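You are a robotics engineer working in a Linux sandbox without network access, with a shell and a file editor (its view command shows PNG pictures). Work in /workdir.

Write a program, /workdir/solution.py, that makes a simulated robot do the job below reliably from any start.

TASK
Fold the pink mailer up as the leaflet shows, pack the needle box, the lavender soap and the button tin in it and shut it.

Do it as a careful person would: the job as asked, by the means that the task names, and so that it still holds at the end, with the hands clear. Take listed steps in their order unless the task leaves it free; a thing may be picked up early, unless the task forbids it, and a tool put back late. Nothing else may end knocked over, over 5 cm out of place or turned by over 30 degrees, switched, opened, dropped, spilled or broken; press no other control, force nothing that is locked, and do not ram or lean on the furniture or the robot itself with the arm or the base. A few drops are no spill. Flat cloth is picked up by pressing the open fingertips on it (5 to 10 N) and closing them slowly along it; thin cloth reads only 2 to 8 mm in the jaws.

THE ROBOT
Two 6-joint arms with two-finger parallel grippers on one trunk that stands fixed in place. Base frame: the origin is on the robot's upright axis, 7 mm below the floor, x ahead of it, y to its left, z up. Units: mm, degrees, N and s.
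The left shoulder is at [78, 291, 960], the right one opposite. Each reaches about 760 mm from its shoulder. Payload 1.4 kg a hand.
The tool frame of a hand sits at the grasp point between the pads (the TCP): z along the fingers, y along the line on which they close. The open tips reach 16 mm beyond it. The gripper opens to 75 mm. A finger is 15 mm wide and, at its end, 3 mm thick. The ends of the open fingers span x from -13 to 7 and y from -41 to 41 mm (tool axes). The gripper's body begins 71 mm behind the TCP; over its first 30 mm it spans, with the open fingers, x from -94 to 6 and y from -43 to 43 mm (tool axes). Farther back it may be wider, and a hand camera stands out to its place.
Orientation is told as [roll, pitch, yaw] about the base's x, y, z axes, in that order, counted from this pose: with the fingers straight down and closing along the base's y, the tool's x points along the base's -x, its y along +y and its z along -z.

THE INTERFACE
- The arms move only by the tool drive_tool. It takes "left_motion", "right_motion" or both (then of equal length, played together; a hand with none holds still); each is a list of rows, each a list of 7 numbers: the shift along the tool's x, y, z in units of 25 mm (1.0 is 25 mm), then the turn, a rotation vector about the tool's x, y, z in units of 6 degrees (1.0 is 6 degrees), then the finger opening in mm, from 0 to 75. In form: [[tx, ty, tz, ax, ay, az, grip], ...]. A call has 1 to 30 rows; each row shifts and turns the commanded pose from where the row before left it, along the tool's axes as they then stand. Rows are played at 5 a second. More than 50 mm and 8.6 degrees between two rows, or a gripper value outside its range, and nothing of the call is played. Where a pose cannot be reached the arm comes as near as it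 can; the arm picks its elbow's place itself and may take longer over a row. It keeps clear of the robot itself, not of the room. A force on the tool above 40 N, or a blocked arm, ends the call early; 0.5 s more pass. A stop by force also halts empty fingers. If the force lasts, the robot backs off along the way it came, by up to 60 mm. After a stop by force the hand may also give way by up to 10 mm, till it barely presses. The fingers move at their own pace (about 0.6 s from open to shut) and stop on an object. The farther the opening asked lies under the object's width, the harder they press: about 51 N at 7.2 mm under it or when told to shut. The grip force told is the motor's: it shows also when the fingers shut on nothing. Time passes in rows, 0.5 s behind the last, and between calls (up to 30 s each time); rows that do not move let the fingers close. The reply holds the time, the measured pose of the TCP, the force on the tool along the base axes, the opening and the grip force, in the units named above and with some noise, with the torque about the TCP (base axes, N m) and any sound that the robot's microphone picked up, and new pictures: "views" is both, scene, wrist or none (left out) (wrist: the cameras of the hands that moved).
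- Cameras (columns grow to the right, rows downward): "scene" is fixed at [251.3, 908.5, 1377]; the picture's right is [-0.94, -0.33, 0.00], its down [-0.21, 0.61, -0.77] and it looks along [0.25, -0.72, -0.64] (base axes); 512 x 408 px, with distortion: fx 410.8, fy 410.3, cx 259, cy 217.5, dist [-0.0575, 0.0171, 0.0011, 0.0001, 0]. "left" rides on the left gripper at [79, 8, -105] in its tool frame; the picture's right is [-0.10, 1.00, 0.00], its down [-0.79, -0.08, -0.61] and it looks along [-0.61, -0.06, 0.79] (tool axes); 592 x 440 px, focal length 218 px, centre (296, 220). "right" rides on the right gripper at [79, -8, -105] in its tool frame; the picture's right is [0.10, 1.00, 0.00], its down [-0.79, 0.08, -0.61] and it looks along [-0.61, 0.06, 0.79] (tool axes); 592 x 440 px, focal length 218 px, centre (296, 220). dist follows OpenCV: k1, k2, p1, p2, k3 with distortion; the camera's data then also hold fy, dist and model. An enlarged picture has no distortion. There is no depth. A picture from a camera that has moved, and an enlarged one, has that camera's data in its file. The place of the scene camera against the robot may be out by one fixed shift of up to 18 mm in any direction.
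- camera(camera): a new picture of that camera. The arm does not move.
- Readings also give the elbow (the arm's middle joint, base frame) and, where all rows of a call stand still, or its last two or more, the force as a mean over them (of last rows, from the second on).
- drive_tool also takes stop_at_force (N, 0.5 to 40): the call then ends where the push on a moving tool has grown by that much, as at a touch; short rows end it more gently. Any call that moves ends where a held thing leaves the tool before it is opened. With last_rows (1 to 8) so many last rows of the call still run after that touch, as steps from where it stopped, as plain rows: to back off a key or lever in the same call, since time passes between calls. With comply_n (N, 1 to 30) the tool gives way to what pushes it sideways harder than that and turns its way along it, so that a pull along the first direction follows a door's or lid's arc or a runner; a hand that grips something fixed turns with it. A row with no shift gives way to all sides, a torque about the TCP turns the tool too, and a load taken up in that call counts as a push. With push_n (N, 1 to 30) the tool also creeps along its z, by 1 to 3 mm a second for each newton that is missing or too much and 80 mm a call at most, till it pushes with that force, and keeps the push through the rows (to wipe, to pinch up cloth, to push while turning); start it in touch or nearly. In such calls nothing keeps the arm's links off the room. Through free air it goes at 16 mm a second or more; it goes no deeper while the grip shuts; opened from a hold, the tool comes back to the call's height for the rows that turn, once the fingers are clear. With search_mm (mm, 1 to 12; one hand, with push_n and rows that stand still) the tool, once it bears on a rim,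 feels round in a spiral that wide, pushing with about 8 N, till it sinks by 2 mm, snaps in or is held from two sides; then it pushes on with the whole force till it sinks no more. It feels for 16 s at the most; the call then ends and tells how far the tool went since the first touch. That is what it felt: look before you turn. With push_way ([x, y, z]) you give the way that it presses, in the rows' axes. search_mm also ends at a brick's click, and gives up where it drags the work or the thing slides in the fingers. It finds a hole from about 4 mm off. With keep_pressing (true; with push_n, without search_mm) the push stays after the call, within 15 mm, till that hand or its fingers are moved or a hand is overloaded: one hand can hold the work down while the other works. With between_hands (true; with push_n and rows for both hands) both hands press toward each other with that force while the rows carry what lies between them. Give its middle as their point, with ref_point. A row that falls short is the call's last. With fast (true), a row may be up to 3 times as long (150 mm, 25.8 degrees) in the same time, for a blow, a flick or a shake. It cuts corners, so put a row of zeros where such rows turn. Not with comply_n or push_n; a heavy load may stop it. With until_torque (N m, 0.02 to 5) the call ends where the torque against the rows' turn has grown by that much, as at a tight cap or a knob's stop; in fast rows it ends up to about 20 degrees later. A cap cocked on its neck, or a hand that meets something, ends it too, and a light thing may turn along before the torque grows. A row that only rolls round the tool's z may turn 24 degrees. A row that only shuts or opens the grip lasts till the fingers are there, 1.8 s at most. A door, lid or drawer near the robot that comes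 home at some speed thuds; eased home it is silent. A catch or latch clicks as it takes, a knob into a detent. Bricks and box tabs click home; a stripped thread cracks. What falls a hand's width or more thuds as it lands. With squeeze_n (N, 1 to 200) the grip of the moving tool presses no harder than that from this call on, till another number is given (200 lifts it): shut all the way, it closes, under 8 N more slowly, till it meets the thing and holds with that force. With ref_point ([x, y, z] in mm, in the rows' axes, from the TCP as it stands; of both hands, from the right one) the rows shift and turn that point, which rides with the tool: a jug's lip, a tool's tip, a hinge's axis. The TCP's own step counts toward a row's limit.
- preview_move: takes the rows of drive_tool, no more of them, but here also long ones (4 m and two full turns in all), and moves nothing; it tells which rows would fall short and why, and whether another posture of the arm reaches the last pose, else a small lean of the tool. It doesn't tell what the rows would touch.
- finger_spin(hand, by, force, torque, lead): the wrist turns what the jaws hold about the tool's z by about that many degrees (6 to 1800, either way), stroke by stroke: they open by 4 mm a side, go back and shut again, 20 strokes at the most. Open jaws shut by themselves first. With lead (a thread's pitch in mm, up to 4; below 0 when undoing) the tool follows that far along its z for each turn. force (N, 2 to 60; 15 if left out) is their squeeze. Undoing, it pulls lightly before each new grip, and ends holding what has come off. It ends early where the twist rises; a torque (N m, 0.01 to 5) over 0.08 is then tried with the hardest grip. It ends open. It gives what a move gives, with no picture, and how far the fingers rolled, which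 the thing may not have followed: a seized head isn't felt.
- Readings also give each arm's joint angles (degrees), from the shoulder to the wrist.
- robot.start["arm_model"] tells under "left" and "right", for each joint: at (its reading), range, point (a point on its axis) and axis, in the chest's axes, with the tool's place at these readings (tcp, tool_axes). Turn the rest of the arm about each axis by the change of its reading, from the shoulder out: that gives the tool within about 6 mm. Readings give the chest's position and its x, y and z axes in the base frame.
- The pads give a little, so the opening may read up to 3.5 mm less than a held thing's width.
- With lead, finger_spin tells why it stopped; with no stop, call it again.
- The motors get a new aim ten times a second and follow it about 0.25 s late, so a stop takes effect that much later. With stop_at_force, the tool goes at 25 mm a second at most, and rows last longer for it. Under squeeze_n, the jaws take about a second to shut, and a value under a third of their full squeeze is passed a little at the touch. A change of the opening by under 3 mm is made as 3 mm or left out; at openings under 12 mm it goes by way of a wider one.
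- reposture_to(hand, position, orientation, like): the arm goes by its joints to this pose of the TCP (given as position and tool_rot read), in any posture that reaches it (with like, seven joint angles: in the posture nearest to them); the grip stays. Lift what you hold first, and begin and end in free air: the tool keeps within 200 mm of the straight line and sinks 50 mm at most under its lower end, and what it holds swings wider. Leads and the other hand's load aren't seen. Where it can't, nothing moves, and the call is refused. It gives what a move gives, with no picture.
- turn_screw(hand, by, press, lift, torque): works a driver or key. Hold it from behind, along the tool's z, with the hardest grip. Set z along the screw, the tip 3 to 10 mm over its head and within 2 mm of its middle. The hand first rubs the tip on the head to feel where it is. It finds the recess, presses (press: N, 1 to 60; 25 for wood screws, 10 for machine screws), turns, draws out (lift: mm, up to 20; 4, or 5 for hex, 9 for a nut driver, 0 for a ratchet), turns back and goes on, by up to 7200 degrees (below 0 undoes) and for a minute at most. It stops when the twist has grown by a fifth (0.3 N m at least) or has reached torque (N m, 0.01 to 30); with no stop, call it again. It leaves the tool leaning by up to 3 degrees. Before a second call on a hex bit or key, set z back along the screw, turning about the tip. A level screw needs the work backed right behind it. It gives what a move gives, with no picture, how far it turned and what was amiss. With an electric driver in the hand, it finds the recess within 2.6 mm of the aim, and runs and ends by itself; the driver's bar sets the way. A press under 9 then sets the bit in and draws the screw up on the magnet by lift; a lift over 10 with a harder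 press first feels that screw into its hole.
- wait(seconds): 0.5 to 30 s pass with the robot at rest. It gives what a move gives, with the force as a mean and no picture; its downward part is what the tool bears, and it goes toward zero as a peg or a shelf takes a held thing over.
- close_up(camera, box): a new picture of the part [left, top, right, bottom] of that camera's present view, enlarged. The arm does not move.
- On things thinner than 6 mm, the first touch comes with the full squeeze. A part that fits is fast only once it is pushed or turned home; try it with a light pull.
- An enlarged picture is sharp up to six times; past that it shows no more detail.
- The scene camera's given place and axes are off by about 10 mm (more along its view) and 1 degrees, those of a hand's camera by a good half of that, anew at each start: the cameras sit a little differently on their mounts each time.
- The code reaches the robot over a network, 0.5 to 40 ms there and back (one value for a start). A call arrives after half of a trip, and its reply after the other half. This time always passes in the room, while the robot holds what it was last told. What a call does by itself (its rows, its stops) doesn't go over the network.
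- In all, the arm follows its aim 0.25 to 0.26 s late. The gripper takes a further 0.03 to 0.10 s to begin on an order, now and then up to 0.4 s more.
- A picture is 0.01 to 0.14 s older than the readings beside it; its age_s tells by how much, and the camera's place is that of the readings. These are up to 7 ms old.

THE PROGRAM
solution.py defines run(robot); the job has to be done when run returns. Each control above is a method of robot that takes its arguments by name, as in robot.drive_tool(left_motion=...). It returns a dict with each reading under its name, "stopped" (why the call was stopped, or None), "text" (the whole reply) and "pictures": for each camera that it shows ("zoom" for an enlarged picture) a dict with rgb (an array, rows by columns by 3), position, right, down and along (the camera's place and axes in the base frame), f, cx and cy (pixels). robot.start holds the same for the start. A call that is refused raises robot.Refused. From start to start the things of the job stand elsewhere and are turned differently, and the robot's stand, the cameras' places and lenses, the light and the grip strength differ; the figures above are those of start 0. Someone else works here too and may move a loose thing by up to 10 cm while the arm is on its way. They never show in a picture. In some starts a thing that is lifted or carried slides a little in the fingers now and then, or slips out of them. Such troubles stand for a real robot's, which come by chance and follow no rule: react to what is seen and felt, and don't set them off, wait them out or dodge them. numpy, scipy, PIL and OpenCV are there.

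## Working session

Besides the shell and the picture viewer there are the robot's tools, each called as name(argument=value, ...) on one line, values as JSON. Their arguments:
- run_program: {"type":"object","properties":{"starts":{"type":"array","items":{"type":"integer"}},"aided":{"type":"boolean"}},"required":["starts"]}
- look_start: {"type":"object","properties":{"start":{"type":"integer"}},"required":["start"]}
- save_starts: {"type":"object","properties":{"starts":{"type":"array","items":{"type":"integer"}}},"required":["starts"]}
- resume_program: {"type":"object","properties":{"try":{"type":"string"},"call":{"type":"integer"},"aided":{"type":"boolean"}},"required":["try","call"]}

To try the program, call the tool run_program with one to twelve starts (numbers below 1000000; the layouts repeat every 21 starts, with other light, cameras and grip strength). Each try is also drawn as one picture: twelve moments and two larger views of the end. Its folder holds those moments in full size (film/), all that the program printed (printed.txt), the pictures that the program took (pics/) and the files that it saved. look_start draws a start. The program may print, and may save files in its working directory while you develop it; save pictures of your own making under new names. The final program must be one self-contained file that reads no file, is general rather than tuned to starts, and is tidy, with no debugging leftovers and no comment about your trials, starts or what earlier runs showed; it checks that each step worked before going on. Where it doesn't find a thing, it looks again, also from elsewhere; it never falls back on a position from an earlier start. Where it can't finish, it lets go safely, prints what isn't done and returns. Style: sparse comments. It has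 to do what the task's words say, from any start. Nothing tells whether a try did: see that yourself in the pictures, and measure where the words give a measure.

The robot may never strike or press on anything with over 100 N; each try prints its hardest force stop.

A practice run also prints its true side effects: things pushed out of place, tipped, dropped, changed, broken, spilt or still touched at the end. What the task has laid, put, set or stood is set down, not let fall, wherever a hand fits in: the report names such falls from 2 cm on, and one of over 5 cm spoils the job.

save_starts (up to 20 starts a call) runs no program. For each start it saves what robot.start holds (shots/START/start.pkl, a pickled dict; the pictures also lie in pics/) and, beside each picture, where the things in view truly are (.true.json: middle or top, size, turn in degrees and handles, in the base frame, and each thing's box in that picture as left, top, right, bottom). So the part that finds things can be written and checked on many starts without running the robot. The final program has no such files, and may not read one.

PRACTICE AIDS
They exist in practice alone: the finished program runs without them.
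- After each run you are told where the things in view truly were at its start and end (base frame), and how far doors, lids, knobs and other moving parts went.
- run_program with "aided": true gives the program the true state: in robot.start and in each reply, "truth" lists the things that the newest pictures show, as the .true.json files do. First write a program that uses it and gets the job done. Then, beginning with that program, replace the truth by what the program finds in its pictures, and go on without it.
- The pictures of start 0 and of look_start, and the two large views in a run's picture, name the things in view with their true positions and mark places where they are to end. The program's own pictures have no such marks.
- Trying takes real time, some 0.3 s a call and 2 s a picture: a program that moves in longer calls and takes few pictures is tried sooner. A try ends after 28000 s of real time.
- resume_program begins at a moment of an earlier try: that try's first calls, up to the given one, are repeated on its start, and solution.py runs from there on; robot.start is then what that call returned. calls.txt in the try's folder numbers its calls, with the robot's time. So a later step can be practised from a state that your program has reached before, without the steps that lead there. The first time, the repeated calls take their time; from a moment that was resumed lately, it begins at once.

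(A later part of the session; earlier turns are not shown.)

resume_program(try="056_start9", call=277, aided=true)

```text
start 9: the program crashed; ended at 521 s after 49 calls; force stops 0; side effects: swap box left back ear is still touched; picture: runs/061_start9/film.png
truly, at the start (base frame, mm): pink mailer middle [438.0, -27.0, 732.0], turned -31.0 degrees; needle box middle [362.0, -337.0, 746.0], turned 101.0 degrees; pink mailer inside top [440.0, -24.0, 733.0], turned -31.0 degrees; lavender soap middle [268.0, -349.0, 747.0], turned 92.0 degrees; button tin middle [457.0, -325.0, 747.0], turned 97.0 degrees; narrow cream board middle [362.0, -337.0, 734.0], turned 97.0 degrees; pink mailer left front ear middle [287.0, -43.0, 732.0], turned to -0.0 degrees (shut 90.0, open 0.0); pink mailer left wall top middle [288.0, 64.0, 732.0], turned to 0.0 degrees (shut 90.0, open 0.0); pink mailer left outer wall middle [322.0, 43.0, 732.0], turned to -0.0 degrees (shut 90.0, open 0.0); pink mailer left inner wall middle [255.0, 84.0, 732.0], turned to 0.0 degrees (shut 90.0, open 0.0); pink mailer front wall middle [389.0, -107.0, 732.0], turned to 0.0 degrees (shut 90.0, open 0.0); pink mailer left back ear middle [383.0, 113.0, 732.0], turned to 0.0 degrees (shut 90.0, open 0.0); pink mailer right front ear middle [493.0, -168.0, 732.0], turned to -0.0 degrees (shut 90.0, open 0.0); pink mailer back wall middle [486.0, 52.0, 732.0], turned to -0.0 degrees (shut 90.0, open 0.0); pink mailer left lid wing middle [436.0, 189.0, 732.0], turned to 0.0 degrees (shut 90.0, open 0.0); pink mailer right outer wall middle [553.0, -98.0, 732.0], turned to -0.0 degrees (shut 90.0, open 0.0)
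truly, at the end (base frame, mm): pink mailer middle [397.0, 47.0, 732.0], turned -102.0 degrees; needle box middle [332.0, -343.0, 746.0], turned 101.0 degrees; pink mailer inside top [400.0, 46.0, 733.0], turned -102.0 degrees; button tin middle [457.0, -325.0, 747.0], turned 97.0 degrees; pink mailer left back ear middle [446.0, 134.0, 766.0], turned to 88.3 degrees (shut 90.0, open 0.0); pink mailer right wall top middle [376.0, -53.0, 808.0], turned to 34.1 degrees (shut 90.0, open 0.0); pink mailer right inner wall middle [382.0, -20.0, 793.0], turned to 88.5 degrees (shut 90.0, open 0.0); pink mailer left front ear middle [380.0, 151.0, 771.0], turned to 81.9 degrees (shut 90.0, open 0.0); pink mailer left outer wall middle [425.0, 179.0, 732.0], turned to 0.1 degrees (shut 90.0, open 0.0); pink mailer right outer wall middle [376.0, -52.0, 768.0], turned to 86.1 degrees (shut 90.0, open 0.0); pink mailer right back ear middle [407.0, -53.0, 766.0], turned to 89.3 degrees (shut 90.0, open 0.0); pink mailer right front ear middle [340.0, -39.0, 771.0], turned to 88.5 degrees (shut 90.0, open 0.0); pink mailer right lid wing middle [458.0, -83.0, 849.0], turned to 0.9 degrees (shut 90.0, open 0.0); pink mailer left wall top middle [433.0, 218.0, 732.0], turned to -0.5 degrees (shut 90.0, open 0.0); pink mailer left lid wing middle [505.0, 140.0, 849.0], turned to 1.3 degrees (shut 90.0, open 0.0); pink mailer back wall middle [451.0, 35.0, 768.0], turned to 91.4 degrees (shut 90.0, open 0.0)
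truly, parts that move: pink mailer left front ear turns from 90 (shut) to 0 (open) degrees: -0 at the start, -0 to 82 on the way, 81.9 at the end; pink mailer left wall top turns from 90 (shut) to 0 (open) degrees: 0 at the start, -0.5 to 0 on the way, -0.5 at the end; pink mailer left outer wall turns from 90 (shut) to 0 (open) degrees: -0 at the start, -0 to 0.1 on the way, 0.1 at the end; pink mailer left inner wall turns from 90 (shut) to 0 (open) degrees: 0 at the start, 0 to 28.7 on the way, 28.7 at the end; pink mailer front wall turns from 90 (shut) to 0 (open) degrees: 0 at the start, 0 to 84.5 on the way, 79.7 at the end; pink mailer left back ear turns from 90 (shut) to 0 (open) degrees: 0 at the start, 0 to 88.7 on the way, 88.3 at the end; pink mailer right front ear turns from 90 (shut) to 0 (open) degrees: -0 at the start, -0 to 90.1 on the way, 88.5 at the end; pink mailer back wall turns from 90 (shut) to 0 (open) degrees: -0 at the start, -0 to 92.4 on the way, 91.4 at the end
] 2 (0, 'right', True)
== 293 raise_side1 [397, 47, 732] y-104 front=76 back=73 fe-=82 be-=79 fe+=79 be+=82 o+=44 t+=4 i+=33
   plan ['-', 12] 13 (0, 'right', True)
300 .roll r 131,-14,69 e 3,-6,-4 F 3,1,1 w69.5 [396, 47, 732] y-102 back=92 be-=89 i-=29 fe+=85 be+=89 o+=74 i+=36
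302 .roll r 101,-10,74 e -1,-2,-0 F 1,0,-1 w66.6 fe+=90 o+=90 t+=8 i+=45
304 .roll r 80,-6,66 e 1,2,-3 F 3,-2,3 w57.6 t+=16 i+=72
306 .roll r 80,-5,55 e -2,3,0 F 3,-1,3 w41.1 i+=108
308 .roll r 86,-4,41 e 1,-2,2 F -5,2,1 w35.4 i+=128
310 .roll r 88,-2,38 e -2,-8,10 F 5,-5,11 w28.1 t+=24
312 .roll r 89,-3,6 e -6,-27,-6 F -2,-2,31 w30.8 t+=39 i+=120
314 .s10 r 90,-3,6 e -5,-27,-6 F -3,-1,30 w30.4 
316 .s50 r 96,-3,6 e 1,-27,-7 F 2,0,29 w15.7 front=78 t+=47 i+=125
318 .s4 r 93,-3,6 e -2,-27,-6 F -2,-1,29 w22.8 i+=121
320 .s50 r 100,-3,5 e 5,-27,-7 F -2,-1,29 w9.0 t+=54 i+=125
322 .s4 r 97,-3,5 e 2,-27,-7 F 0,-1,29 w13.5 front=80 t+=52 i+=122
== 326 roll_side1 [397, 47, 732] y-102 lid=-38 o+=86 t+=34 i+=88
0
   plan [0, '-'] 90 ()
Traceback (most recent call last):
  File "solution.py", line 1400, in run
    step(H,'raise_side',s,dry={('outer',s):48,('top',s):3,('inner',s):38},quiet=1)
    ~~~~^^^^^^^^^^^^^^^^^^^^^^^^^^^^^^^^^^^^^^^^^^^^^^^^^^^^^^^^^^^^^^^^^^^^^^^^^^
  File "solution.py", line 1391, in step
    H.quiet=quiet;name=f+''.join(str(x)[0] for x in a);getattr(H,f)(*a);peek(H,name);keep(H,name,0)
                                                       ~~~~~~~~~~~~^^^^
  File "solution.py", line 1268, in raise_side
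    self.shove([shoving(shapes, (creases[2], (side * 251, -8), (side, 0)), 1.2, reach=34)],
    ~~~~~~~~~~^^^^^^^^^^^^^^^^^^^^^^^^^^^^^^^^^^^^^^^^^^^^^^^^^^^^^^^^^^^^^^^^^^^^^^^^^^^^^
  File "solution.py", line 1209, in shove
    _, arm, path = self.prepare(strokes, holds)
                   ~~~~~~~~~~~~^^^^^^^^^^^^^^^^
  File "solution.py", line 1142, in prepare
    number, arm, path, hold = self.share(strokes, holds)
                              ~~~~~~~~~~^^^^^^^^^^^^^^^^
  File "solution.py", line 1137, in share
    raise Trouble('the hands do not reach')
<run_path>.Trouble: the hands do not reach
```

```bash
cd /workdir
python3 - <<'E'
s=open('/workdir/src/10_base.py').read()
s=s.replace('''def torques(side, q, push, finger=0):
    """The joints' torques (N m) that press with a fingertip, which lies some way along the tool's y."""
    tip, axes, joints = chain(side, q)
    tip = tip + finger * axes[..., 1]
''','''def torques(side, q, push, spot=0 * Z):
    """The joints' torques (N m) that press with the fingertips, or with a spot that lies some way from them."""
    tip, axes, joints = chain(side, q)
    tip = tip + axes @ spot
''')
open('/workdir/src/10_base.py','w').write(s)
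s=open('/workdir/src/20_arm.py').read()
s=s.replace("self.grip, self.finger = self.width, 0","self.grip, self.spot = self.width, 0 * Z").replace("'finger'","'spot'").replace("command, finger, states","command, spot, states").replace("self.finger","self.spot").replace("more, grip, finger =","more, grip, spot =").replace("'spot', finger)","'spot', spot)").replace("push, finger)","push, spot)").replace("finger=finger","spot=spot")
open('/workdir/src/20_arm.py','w').write(s)
s=open('/workdir/src/55_strokes.py').read()
s=s.replace("    v = lean - 22\n","    v = lean - 13\n").replace("side * 95, -36, HEIGHT + 3","side * 95, -34, HEIGHT + 3")
s=s.replace("hug=True, grip=20, push=-force * Z","hug=True, grip=0, push=-force * Z")
open('/workdir/src/55_strokes.py','w').write(s)
s=open('/workdir/src/70_job.py').read()
a=s.index("            ((62, 12, 56), 12");b=s.index("        now, then =")
s=s[:a]+'''            ((62, 12, 56), 12, 20, 41, 28), ((76, 12, 66), 18, 12, 43, 32), ((87, 12, 76), 20, 0, 45, 36),
            ((87, 12, 112), 20, 0, 45, 38), ((87, 14, 130), 36, 0, 50, 38), ((87, 20, 130), 50, 0, 56, 38))]
'''+s[b:]
a=s.index("        for point in path[1:]:\n            self.rig.move(arm, point, squeeze_n=10)");b=s.index("    def tow(")
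s=s[:a]+'''        for point in path[1:-1] + [dict(path[-1], push=-11 * Z)]:
            self.rig.move(arm, point, squeeze_n=5 if 'hug' in point else 10)
            self.note(arm, '.roll')
        clicks = self.rig.clicks
        for squeeze in (50, 4) * 4:
            if self.rig.clicks < clicks + 2:
                self.rig.move(arm, dict(push=-22 * Z, spot=PALM_EDGE, rows=3), dict(rows=4), squeeze_n=squeeze)
                self.note(arm, f'.s{squeeze} {np.degrees(np.arcsin(arm.pose[1][:, 2] @ self.mailer.way(0, 1))):.0f}')
        self.rig.move(arm, dict(grip=30, push=0 * Z, rows=5), dict(at=arm.aim[0] + 80 * Z, spot=0 * Z, step=15))

'''+s[b:]
open('/workdir/src/70_job.py','w').write(s)
E
grep -n "finger\b" src/20_arm.py; cat > exp/e35.py <<'E'
def run(robot):
    rig,H,m=resume(robot,'061_start9/raise_side1')
    for s in(1,-1):
        if s<0: step(H,'raise_side',s,dry={('outer',s):48,('top',s):3,('inner',s):38},quiet=1)
        step(H,'roll_side',s,dry={('outer',s):90,('top',s):85,('inner',s):95,'back':84});print(rig.clicks)
        if m['top',s]<70: return
    for a in rig.arms: H.park(a)
    peek(H,'parked');keep(H,'tray')
E
./build.sh exp/e35.py && python3 exp/dry.py
```

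```text
   plan ['-', 12] 14 (0, 'right', True)
== 317 roll_side1 
0
   plan [0, '-'] 4 (0, 'left', True)
== 334 raise_side- 
   plan [11, '-'] 19 (0, 'left', True)
== 358 roll_side- 
0
== 364 parked 
== state tray call 364
dry ok, sim time 114
```

resume_program(try="061_start9", call=293, aided=true)

```text
start 9: the program crashed; ended at 506 s after 12 calls; force stops 0; side effects: swap box left back ear is still touched; swap box right inner is still touched; picture: runs/062_start9/film.png
truly, at the start (base frame, mm): pink mailer middle [438.0, -27.0, 732.0], turned -31.0 degrees; needle box middle [362.0, -337.0, 746.0], turned 101.0 degrees; pink mailer inside top [440.0, -24.0, 733.0], turned -31.0 degrees; lavender soap middle [268.0, -349.0, 747.0], turned 92.0 degrees; button tin middle [457.0, -325.0, 747.0], turned 97.0 degrees; narrow cream board middle [362.0, -337.0, 734.0], turned 97.0 degrees; pink mailer left front ear middle [287.0, -43.0, 732.0], turned to -0.0 degrees (shut 90.0, open 0.0); pink mailer left wall top middle [288.0, 64.0, 732.0], turned to 0.0 degrees (shut 90.0, open 0.0); pink mailer left outer wall middle [322.0, 43.0, 732.0], turned to -0.0 degrees (shut 90.0, open 0.0); pink mailer left inner wall middle [255.0, 84.0, 732.0], turned to 0.0 degrees (shut 90.0, open 0.0); pink mailer front wall middle [389.0, -107.0, 732.0], turned to 0.0 degrees (shut 90.0, open 0.0); pink mailer left back ear middle [383.0, 113.0, 732.0], turned to 0.0 degrees (shut 90.0, open 0.0); pink mailer right front ear middle [493.0, -168.0, 732.0], turned to -0.0 degrees (shut 90.0, open 0.0); pink mailer back wall middle [486.0, 52.0, 732.0], turned to -0.0 degrees (shut 90.0, open 0.0); pink mailer left lid wing middle [436.0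, 189.0, 732.0], turned to 0.0 degrees (shut 90.0, open 0.0); pink mailer right outer wall middle [553.0, -98.0, 732.0], turned to -0.0 degrees (shut 90.0, open 0.0)
truly, at the end (base frame, mm): pink mailer middle [397.0, 47.0, 732.0], turned -103.0 degrees; needle box middle [332.0, -343.0, 746.0], turned 101.0 degrees; pink mailer inside top [401.0, 46.0, 733.0], turned -103.0 degrees; lavender soap middle [268.0, -349.0, 747.0], turned 92.0 degrees; button tin middle [457.0, -325.0, 747.0], turned 97.0 degrees; pink mailer right inner wall middle [382.0, -18.0, 790.0], turned to 111.7 degrees (shut 90.0, open 0.0); pink mailer right wall top middle [376.0, -47.0, 808.0], turned to 15.1 degrees (shut 90.0, open 0.0); pink mailer left back ear middle [448.0, 133.0, 766.0], turned to 89.2 degrees (shut 90.0, open 0.0); pink mailer right back ear middle [406.0, -52.0, 766.0], turned to 90.0 degrees (shut 90.0, open 0.0); pink mailer right outer wall middle [376.0, -48.0, 769.0], turned to 90.3 degrees (shut 90.0, open 0.0); pink mailer left front ear middle [380.0, 152.0, 772.0], turned to 81.9 degrees (shut 90.0, open 0.0); pink mailer right front ear middle [337.0, -36.0, 772.0], turned to 90.0 degrees (shut 90.0, open 0.0); pink mailer left outer wall middle [427.0, 179.0, 732.0], turned to 0.1 degrees (shut 90.0, open 0.0); pink mailer right lid wing middle [457.0, -83.0, 849.0], turned to 0.9 degrees (shut 90.0, open 0.0); pink mailer back wall middle [452.0, 35.0, 768.0], turned to 91.4 degrees (shut 90.0, open 0.0); pink mailer left wall top middle [436.0, 218.0, 732.0], turned to -0.5 degrees (shut 90.0, open 0.0)
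truly, parts that move: pink mailer left front ear turns from 90 (shut) to 0 (open) degrees: -0 at the start, -0 to 82 on the way, 81.9 at the end; pink mailer left wall top turns from 90 (shut) to 0 (open) degrees: 0 at the start, -0.5 to 0 on the way, -0.5 at the end; pink mailer left outer wall turns from 90 (shut) to 0 (open) degrees: -0 at the start, -0 to 0.1 on the way, 0.1 at the end; pink mailer left inner wall turns from 90 (shut) to 0 (open) degrees: 0 at the start, 0 to 28.7 on the way, 28.7 at the end; pink mailer front wall turns from 90 (shut) to 0 (open) degrees: 0 at the start, 0 to 84.5 on the way, 76.3 at the end; pink mailer left back ear turns from 90 (shut) to 0 (open) degrees: 0 at the start, 0 to 89.4 on the way, 89.2 at the end; pink mailer right front ear turns from 90 (shut) to 0 (open) degrees: -0 at the start, -0 to 90 on the way, 90 at the end; pink mailer back wall turns from 90 (shut) to 0 (open) degrees: -0 at the start, -0 to 92.4 on the way, 91.4 at the end
   plan ['-', 12] 14 (0, 'right', True)
300 .roll r 130,9,66 e 2,-6,-8 F 3,-1,5 w69.5 [397, 47, 732] y-103 back=92 fe-=82 be-=89 fe+=86 be+=89 o+=77 t+=4 i+=34
302 .roll r 102,14,73 e 0,-5,-1 F 2,-1,-2 w66.6 fe+=90 o+=90 t+=9 i+=48
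304 .roll r 79,23,68 e -0,-0,-1 F 2,-1,4 w57.7 t+=16 i+=72
   ## STOP 12 stopped in row 4 (right hand): the held thing left the tool; the commanded pose is now the measured one
Traceback (most recent call last):
  File "solution.py", line 1401, in run
    step(H,'roll_side',s,dry={('outer',s):90,('top',s):85,('inner',s):95,'back':84});print(rig.clicks)
    ~~~~^^^^^^^^^^^^^^^^^^^^^^^^^^^^^^^^^^^^^^^^^^^^^^^^^^^^^^^^^^^^^^^^^^^^^^^^^^^^
  File "solution.py", line 1391, in step
    H.quiet=quiet;name=f+''.join(str(x)[0] for x in a);getattr(H,f)(*a);peek(H,name);keep(H,name,0)
                                                       ~~~~~~~~~~~~^^^^
  File "solution.py", line 1288, in roll_side
    self.rig.move(arm, point, squeeze_n=5 if 'hug' in point else 10)
    ~~~~~~~~~~~~~^^^^^^^^^^^^^^^^^^^^^^^^^^^^^^^^^^^^^^^^^^^^^^^^^^^
  File "solution.py", line 258, in move
    self.move_together({arm: path}, **options)
    ~~~~~~~~~~~~~~~~~~^^^^^^^^^^^^^^^^^^^^^^^^
  File "solution.py", line 275, in move_together
    raise Trouble(hitch)
<run_path>.Trouble: stopped in row 4 (right hand): the held thing left the tool; the commanded pose is now the measured one
```

```bash
cd /workdir && python3 - <<'E'
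s=open('/workdir/src/20_arm.py').read()
s=s.replace('''        """One state for each row along waypoints that may name at, axes, push, grip, step and rows."""''','''        """One state for each row along waypoints that may name at, axes, push, spot, grip, step and rows."""''')
s=s.replace("last, command, spot, states = self.joints_for(tip, axes)[0], self.command, self.spot, []","last, spot, states = self.joints_for(tip, axes)[0], self.spot, []")
a=s.index("                for row, command in rows_between(");b=s.index("        return states")
s=s[:a]+'''                states.append(dict(command=chain(self.side, target)[:2], aim=(tip, axes),
                                   push=push, grip=grip, spot=spot, way=way, trim=trim))
'''+s[b:]
s=s.replace('''    def adopt(self, state):
        for name in ('command', 'aim', 'push', 'grip', 'spot', 'way', 'trim'):
            setattr(self, name, state[name])

''','')
a=s.index("def rows_between(");b=s.index("class Rig:")
s=s[:a]+'''def row_toward(start, end):
    """The longest allowed row from one commanded pose toward another, and the pose that it ends in."""
    tcp, axes = start[0] - start[1] @ TIP, start[1]
    shift, swing = end[0] - end[1] @ TIP - tcp, turn_of(axes.T @ end[1])
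    count = int(max(np.linalg.norm(shift) / 49, np.linalg.norm(swing) / 8.4)) + 1
    row = [*(axes.T @ shift / count / 25).tolist(), *(swing / count / 6).tolist()]
    axes = axes @ turn(swing / count)
    return row, end if count == 1 else (tcp + shift / count + axes @ TIP, axes)


'''+s[b:]
a=s.index("    def move_together(");b=s.index("    def settle(")
s=s[:a]+'''    def move_together(self, paths, **options):
        plans = {arm: arm.plan(path) for arm, path in paths.items()}
        due, length = 0, max(len(plan) for plan in plans.values())
        while due < length:
            motion, numbers = {arm.side + '_motion': [] for arm in plans}, []
            while due < length and len(numbers) < 30:
                states = [plan[min(due, len(plan) - 1)] for plan in plans.values()]
                for arm, state in zip(plans, states):
                    row, command = row_toward(arm.command, state['command'])
                    motion[arm.side + '_motion'].append(row + [float(state['grip'])])
                    vars(arm).update(state, command=command)
                numbers.append(due)
                due += all(arm.command is state['command'] for arm, state in zip(plans, states))
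            self.take(self.robot.drive_tool(**motion, **options))
            hitch = self.reply['stopped'] or ''.join(self.reply[key] for key in self.reply if 'out of reach' in key)
            if 'left the tool' in hitch:  # card slides in the fingers, too: whoever carries checks the grip
                due = numbers[min(int(re.search(r'row (\\d+)|$', hitch)[1] or 30), len(numbers)) - 1]
                for arm in plans:
                    arm.command = arm.reading
            elif hitch:
                for arm in plans:
                    arm.restart()
                raise Trouble(hitch)

'''+s[b:]
open('/workdir/src/20_arm.py','w').write(s)
s=open('/workdir/src/10_base.py').read()
s=s.replace("import itertools\n","import itertools\nimport re\n")
open('/workdir/src/10_base.py','w').write(s)
s=open('/workdir/exp/dbg.py').read()
s=s.replace("    for a,s in zip(rig.arms,d['arms']): a.__dict__.update(s)","    for a,s in zip(rig.arms,d['arms']): a.__dict__.update(s)")
open('/workdir/exp/dbg.py','w').write(s)
E
./build.sh exp/e35.py && python3 exp/dry.py
```

```text
   plan ['-', 12] 14 (0, 'right', True)
== 317 roll_side1 
0
   plan [0, '-'] 4 (0, 'left', True)
== 334 raise_side- 
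   plan [11, '-'] 19 (0, 'left', True)
== 358 roll_side- 
0
== 364 parked 
== state tray call 364
dry ok, sim time 114
```

resume_program(try="061_start9", call=293, aided=true)

```text
start 9: the program ran to its end; ended at 527 s after 39 calls; force stops 0; side effects: swap box left back ear is still touched; picture: runs/063_start9/film.png
truly, at the start (base frame, mm): pink mailer middle [438.0, -27.0, 732.0], turned -31.0 degrees; needle box middle [362.0, -337.0, 746.0], turned 101.0 degrees; pink mailer inside top [440.0, -24.0, 733.0], turned -31.0 degrees; lavender soap middle [268.0, -349.0, 747.0], turned 92.0 degrees; button tin middle [457.0, -325.0, 747.0], turned 97.0 degrees; narrow cream board middle [362.0, -337.0, 734.0], turned 97.0 degrees; pink mailer left front ear middle [287.0, -43.0, 732.0], turned to -0.0 degrees (shut 90.0, open 0.0); pink mailer left wall top middle [288.0, 64.0, 732.0], turned to 0.0 degrees (shut 90.0, open 0.0); pink mailer left outer wall middle [322.0, 43.0, 732.0], turned to -0.0 degrees (shut 90.0, open 0.0); pink mailer left inner wall middle [255.0, 84.0, 732.0], turned to 0.0 degrees (shut 90.0, open 0.0); pink mailer front wall middle [389.0, -107.0, 732.0], turned to 0.0 degrees (shut 90.0, open 0.0); pink mailer left back ear middle [383.0, 113.0, 732.0], turned to 0.0 degrees (shut 90.0, open 0.0); pink mailer right front ear middle [493.0, -168.0, 732.0], turned to -0.0 degrees (shut 90.0, open 0.0); pink mailer back wall middle [486.0, 52.0, 732.0], turned to -0.0 degrees (shut 90.0, open 0.0); pink mailer left lid wing middle [436.0, 189.0, 732.0], turned to 0.0 degrees (shut 90.0, open 0.0); pink mailer right outer wall middle [553.0, -98.0, 732.0], turned to -0.0 degrees (shut 90.0, open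 0.0)
truly, at the end (base frame, mm): pink mailer middle [397.0, 47.0, 732.0], turned -103.0 degrees; needle box middle [332.0, -343.0, 746.0], turned 101.0 degrees; pink mailer inside top [401.0, 46.0, 733.0], turned -103.0 degrees; button tin middle [457.0, -325.0, 747.0], turned 97.0 degrees; pink mailer left back ear middle [448.0, 133.0, 766.0], turned to 89.2 degrees (shut 90.0, open 0.0); pink mailer right wall top middle [374.0, -51.0, 808.0], turned to 39.4 degrees (shut 90.0, open 0.0); pink mailer left front ear middle [383.0, 152.0, 771.0], turned to 81.8 degrees (shut 90.0, open 0.0); pink mailer right inner wall middle [381.0, -20.0, 790.0], turned to 88.0 degrees (shut 90.0, open 0.0); pink mailer left outer wall middle [427.0, 179.0, 732.0], turned to 0.1 degrees (shut 90.0, open 0.0); pink mailer right outer wall middle [374.0, -51.0, 768.0], turned to 86.0 degrees (shut 90.0, open 0.0); pink mailer right back ear middle [405.0, -52.0, 766.0], turned to 89.3 degrees (shut 90.0, open 0.0); pink mailer right lid wing middle [456.0, -83.0, 849.0], turned to 0.9 degrees (shut 90.0, open 0.0); pink mailer right front ear middle [339.0, -37.0, 771.0], turned to 88.6 degrees (shut 90.0, open 0.0); pink mailer left wall top middle [436.0, 218.0, 732.0], turned to -0.5 degrees (shut 90.0, open 0.0); pink mailer left lid wing middle [507.0, 139.0, 849.0], turned to 1.3 degrees (shut 90.0, open 0.0); pink mailer back wall middle [451.0, 35.0, 768.0], turned to 91.3 degrees (shut 90.0, open 0.0)
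truly, parts that move: pink mailer left front ear turns from 90 (shut) to 0 (open) degrees: -0 at the start, -0 to 82 on the way, 81.8 at the end; pink mailer left wall top turns from 90 (shut) to 0 (open) degrees: 0 at the start, -0.5 to 0 on the way, -0.5 at the end; pink mailer left outer wall turns from 90 (shut) to 0 (open) degrees: -0 at the start, -0 to 0.1 on the way, 0.1 at the end; pink mailer left inner wall turns from 90 (shut) to 0 (open) degrees: 0 at the start, 0 to 28.7 on the way, 28.7 at the end; pink mailer front wall turns from 90 (shut) to 0 (open) degrees: 0 at the start, 0 to 80.6 on the way, 80.6 at the end; pink mailer left back ear turns from 90 (shut) to 0 (open) degrees: 0 at the start, 0 to 89.4 on the way, 89.2 at the end; pink mailer right front ear turns from 90 (shut) to 0 (open) degrees: -0 at the start, -0 to 90.1 on the way, 88.6 at the end; pink mailer back wall turns from 90 (shut) to 0 (open) degrees: -0 at the start, -0 to 92.4 on the way, 91.3 at the end
   plan ['-', 12] 14 (0, 'right', True)
300 .roll r 130,8,65 e 2,-7,-9 F 3,-1,4 w69.5 [397, 47, 732] y-103 back=92 fe-=82 be-=89 i-=29 fe+=86 be+=89 o+=78 t+=4 i+=34
302 .roll r 102,13,72 e 0,-6,-2 F 2,-1,-2 w66.6 fe+=90 o+=90 t+=9 i+=48
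304 .roll r 79,22,68 e -1,-1,-1 F 2,-1,3 w57.7 lid=-38 t+=16 i+=71
306 .roll r 79,28,55 e -3,3,-0 F 2,-1,3 w41.9 i+=110
308 .roll r 85,27,42 e -0,2,3 F -2,-1,5 w33.3 front=76 i+=128
310 .roll r 86,28,33 e 1,3,5 F -1,-2,7 w33.7 t+=22
312 .roll r 83,27,20 e -12,2,7 F 4,-1,15 w32.1 t+=34 i+=123
314 .s50 38 r 89,26,17 e -6,0,5 F 2,-0,24 w20.8 t+=42
316 .s4 38 r 88,26,17 e -7,0,5 F 2,-2,25 w27.0 i+=120
318 .s50 39 r 94,27,17 e -1,1,4 F 3,0,24 w10.7 t+=51 i+=126
320 .s4 38 r 92,26,16 e -3,0,4 F 1,-0,25 w18.5 t+=48 i+=121
322 .s50 38 r 96,26,15 e 1,0,3 F -1,1,25 w8.8 t+=55 i+=124
324 .s4 38 r 95,26,16 e -0,-0,4 F -0,-1,24 w11.1 i+=122
326 .s50 38 r 96,26,15 e 1,0,3 F -1,-0,24 w8.7 front=80 t+=57
328 .s4 39 r 96,26,15 e 1,0,3 F -1,-1,23 w9.4 t+=59 i+=120
== 332 roll_side1 o+=86 t+=39 i+=88
0
```

```bash
cd /workdir
python3 - <<'E'
s=open('/workdir/src/60_work.py').read()
a=s.index("        if hold:\n            self.let_go()");b=s.index("    def approach(")
s=s[:a]+'''        if hold:
            self.let_go()
            other = self.rig.other(arm)
            if jostling(np.array(sweep(other, hold)), self.planner.body(arm)).max() > -10:
                self.park(arm)
            self.take_hold(other, hold[0])
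        return number, arm, path

    def take_hold(self, arm, point):
        self.opening, near = point.get('grip', 0), point.get('first', point['at'] + 18 * Z)
        above = solve(arm.side, near - 1.5 * self.opening * point['axes'][:, 2], point['axes'])[0]
        pinch = [dict(at=near, step=12), dict(grip=0, rows=7)] if self.opening else []
        self.rig.move(arm, *self.travel(arm, above, self.opening), *pinch, dict(at=point['at'], step=5),
                      dict(push=point['push'], rows=3), squeeze_n=15)
        self.holder = arm

    def change_hold(self, holds):
        arm = self.holder
        hold = self.best_hold(arm, holds, (), self.planner.body(self.rig.other(arm)), 90)[1]
        if not hold:
            raise Trouble('the hands do not reach')
        self.let_go()
        self.take_hold(arm, hold[0])

'''+s[b:]
open('/workdir/src/60_work.py','w').write(s)
s=open('/workdir/src/70_job.py').read()
a=s.index("        far = self.mailer['outer', -side] > 75");b=s.index("    def tow(")
s=s[:a]+'''        second = self.mailer['outer', -side] > 75
        holds = pins(self.mailer, [(-side * u, -5) for u in (50, 65)], 18) if second else clasps(self.mailer, 'front', -side)
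        _, arm, path = self.prepare([points], holds)
        self.approach(arm, path[0])
        self.rig.move(arm, *path[1:5], squeeze_n=10)
        self.note(arm, '.hook')
        if not second:
            self.mailer = path[4]['shape'].folded({'front': 86, 'back': self.mailer['back']})
            self.change_hold(clasps(self.mailer, 'back', -side))
            self.note(self.holder, '.back')
        self.rig.move(arm, *path[5:-1], dict(path[-1], push=-11 * Z), squeeze_n=6)
        self.note(arm, '.palm')
        clicks = self.rig.clicks
        for squeeze in (50, 4) * 4:
            if self.rig.clicks < clicks + 2:
                self.rig.move(arm, dict(push=-24 * Z, spot=PALM_EDGE, rows=3), dict(rows=4), squeeze_n=squeeze)
                self.note(arm, f'.s{squeeze}')
        self.rig.move(arm, dict(grip=24, rows=8))
        self.note(arm, '.open')
        self.rig.move(arm, dict(push=0 * Z, rows=3), dict(at=arm.aim[0] + 80 * Z, spot=0 * Z, step=15))

'''+s[b:]
s=s.replace("dict(zip(creases, values), back=92)","dict(zip(creases, values))")
open('/workdir/src/70_job.py','w').write(s)
s=open('/workdir/src/55_strokes.py').read()
s=s.replace("def clasps(shape, wall, side, force=12):","def clasps(shape, wall, side, force=14):")
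open('/workdir/src/55_strokes.py','w').write(s)
E
./build.sh exp/e35.py && python3 exp/dry.py
```

```text
   plan ['-', 12] 13 (0, 'right', True)
== 315 roll_side1 
0
dry ok, sim time 45
```

```bash
cd /workdir && sed -i "s/if m\['top'/if H.mailer['top'/" exp/e35.py && ./build.sh exp/e35.py && python3 exp/dry.py
```

```text
   plan ['-', 12] 13 (0, 'right', True)
== 315 roll_side1 
0
   plan [0, '-'] 4 (0, 'left', True)
== 332 raise_side- 
   plan [11, '-'] 18 (0, 'left', True)
== 352 roll_side- 
0
== 358 parked 
== state tray call 358
dry ok, sim time 118
```

resume_program(try="061_start9", call=293, aided=true)

```text
start 9: the program crashed; ended at 563 s after 51 calls; force stops 0; side effects: swap box is still touched; picture: runs/064_start9/film.png
truly, at the start (base frame, mm): pink mailer middle [438.0, -27.0, 732.0], turned -31.0 degrees; needle box middle [362.0, -337.0, 746.0], turned 101.0 degrees; pink mailer inside top [440.0, -24.0, 733.0], turned -31.0 degrees; lavender soap middle [268.0, -349.0, 747.0], turned 92.0 degrees; button tin middle [457.0, -325.0, 747.0], turned 97.0 degrees; narrow cream board middle [362.0, -337.0, 734.0], turned 97.0 degrees; pink mailer left front ear middle [287.0, -43.0, 732.0], turned to -0.0 degrees (shut 90.0, open 0.0); pink mailer left wall top middle [288.0, 64.0, 732.0], turned to 0.0 degrees (shut 90.0, open 0.0); pink mailer left outer wall middle [322.0, 43.0, 732.0], turned to -0.0 degrees (shut 90.0, open 0.0); pink mailer left inner wall middle [255.0, 84.0, 732.0], turned to 0.0 degrees (shut 90.0, open 0.0); pink mailer front wall middle [389.0, -107.0, 732.0], turned to 0.0 degrees (shut 90.0, open 0.0); pink mailer left back ear middle [383.0, 113.0, 732.0], turned to 0.0 degrees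 (shut 90.0, open 0.0); pink mailer right front ear middle [493.0, -168.0, 732.0], turned to -0.0 degrees (shut 90.0, open 0.0); pink mailer back wall middle [486.0, 52.0, 732.0], turned to -0.0 degrees (shut 90.0, open 0.0); pink mailer left lid wing middle [436.0, 189.0, 732.0], turned to 0.0 degrees (shut 90.0, open 0.0); pink mailer right outer wall middle [553.0, -98.0, 732.0], turned to -0.0 degrees (shut 90.0, open 0.0)
truly, at the end (base frame, mm): pink mailer middle [408.0, 38.0, 732.0], turned -101.0 degrees; needle box middle [332.0, -343.0, 746.0], turned 101.0 degrees; lavender soap middle [268.0, -349.0, 747.0], turned 92.0 degrees; button tin middle [457.0, -325.0, 747.0], turned 97.0 degrees; pink mailer right inner wall middle [390.0, -52.0, 769.0], turned to 89.9 degrees (shut 90.0, open 0.0); pink mailer right outer wall middle [388.0, -59.0, 769.0], turned to 89.6 degrees (shut 90.0, open 0.0); pink mailer right back ear middle [421.0, -62.0, 768.0], turned to 89.5 degrees (shut 90.0, open 0.0); pink mailer right wall top middle [389.0, -55.0, 805.0], turned to 89.5 degrees (shut 90.0, open 0.0); pink mailer front wall middle [351.0, 49.0, 768.0], turned to 87.8 degrees (shut 90.0, open 0.0); pink mailer back wall middle [465.0, 26.0, 768.0], turned to 87.6 degrees (shut 90.0, open 0.0); pink mailer left lid wing middle [523.0, 131.0, 846.0], turned to 1.2 degrees (shut 90.0, open 0.0); pink mailer left inner wall middle [449.0, 244.0, 749.0], turned to 28.7 degrees (shut 90.0, open 0.0); pink mailer left back ear middle [460.0, 129.0, 768.0], turned to 79.4 degrees (shut 90.0, open 0.0); pink mailer left wall top middle [442.0, 209.0, 732.0], turned to -1.0 degrees (shut 90.0, open 0.0); pink mailer left front ear middle [395.0, 142.0, 768.0],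 turned to 79.7 degrees (shut 90.0, open 0.0); pink mailer left outer wall middle [435.0, 170.0, 732.0], turned to 0.2 degrees (shut 90.0, open 0.0)
truly, parts that move: pink mailer left front ear turns from 90 (shut) to 0 (open) degrees: -0 at the start, -0 to 90.7 on the way, 79.7 at the end; pink mailer left wall top turns from 90 (shut) to 0 (open) degrees: 0 at the start, -1 to 6.3 on the way, -1 at the end; pink mailer left outer wall turns from 90 (shut) to 0 (open) degrees: -0 at the start, -0 to 11.3 on the way, 0.2 at the end; pink mailer left inner wall turns from 90 (shut) to 0 (open) degrees: 0 at the start, 0 to 44 on the way, 28.7 at the end; pink mailer front wall turns from 90 (shut) to 0 (open) degrees: 0 at the start, 0 to 91.4 on the way, 87.8 at the end; pink mailer left back ear turns from 90 (shut) to 0 (open) degrees: 0 at the start, 0 to 87.3 on the way, 79.4 at the end; pink mailer right front ear turns from 90 (shut) to 0 (open) degrees: -0 at the start, -0 to 90.1 on the way, 89.5 at the end; pink mailer back wall turns from 90 (shut) to 0 (open) degrees: -0 at the start, -0 to 87.8 on the way, 87.6 at the end
   plan ['-', 12] 13 (0, 'right', True)
300 .hook r 82,26,52 e -0,1,-3 F 2,-1,2 w41.1 [410, 43, 732] y-104 front=91 back=71 fe-=91 be-=79 i-=29 fe+=90 be+=91 o+=90 t+=15 i+=115
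303 .back l -94,17,40 e 1,-1,-4 F -1,-2,11 w2.7 [406, 37, 732] y-102 front=86 back=88 fe-=82 be-=86 be+=89 o+=87 t+=11 i+=122
   ## STOP 11 stopped in row 9 (right hand): the held thing left the tool; the commanded pose is now the measured one
306 .palm r 101,14,14 e 6,-12,1 F 8,-3,19 w12.5 [406, 38, 732] y-102 o+=90 t+=69 i+=110
308 .s50 r 103,12,8 e 8,-14,-4 F 5,-2,27 w8.6 t+=72 i+=108
310 .s4 r 103,12,8 e 8,-14,-4 F 4,-2,29 w8.6 
312 .s50 r 103,12,8 e 8,-14,-4 F 5,-1,28 w8.6 
314 .s4 r 103,12,8 e 8,-14,-4 F 3,-1,28 w8.6 
316 .s50 r 103,12,8 e 8,-14,-4 F 4,-2,28 w8.6 
318 .s4 r 102,12,8 e 7,-14,-4 F 3,-2,28 w8.6 
320 .s50 r 102,12,8 e 7,-14,-4 F 4,-2,29 w8.6 
   ## 28 heard: click, click
322 .s4 r 102,13,8 e 7,-13,-5 F 2,-3,28 w9.4 t+=86 i+=95
324 .open r 97,15,10 e 2,-11,-3 F 0,-3,28 w24.4 t+=91 i+=89
== 328 roll_side1 [408, 38, 732] y-101 t+=90
2
   plan [0, '-'] 5 (0, 'left', True)
== 344 raise_side- front=88 fe-=80 be-=79
   plan ['-', '-'] 90 ()
Traceback (most recent call last):
  File "solution.py", line 1422, in run
    step(H,'roll_side',s,dry={('outer',s):90,('top',s):85,('inner',s):95,'back':84});print(rig.clicks)
    ~~~~^^^^^^^^^^^^^^^^^^^^^^^^^^^^^^^^^^^^^^^^^^^^^^^^^^^^^^^^^^^^^^^^^^^^^^^^^^^^
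  File "solution.py", line 1412, in step
    H.quiet=quiet;name=f+''.join(str(x)[0] for x in a);getattr(H,f)(*a);peek(H,name);keep(H,name,0)
                                                       ~~~~~~~~~~~~^^^^
  File "solution.py", line 1299, in roll_side
    _, arm, path = self.prepare([points], holds)
                   ~~~~~~~~~~~~^^^^^^^^^^^^^^^^^
  File "solution.py", line 1145, in prepare
    number, arm, path, hold = self.share(strokes, holds)
                              ~~~~~~~~~~^^^^^^^^^^^^^^^^
  File "solution.py", line 1140, in share
    raise Trouble('the hands do not reach')
<run_path>.Trouble: the hands do not reach
```

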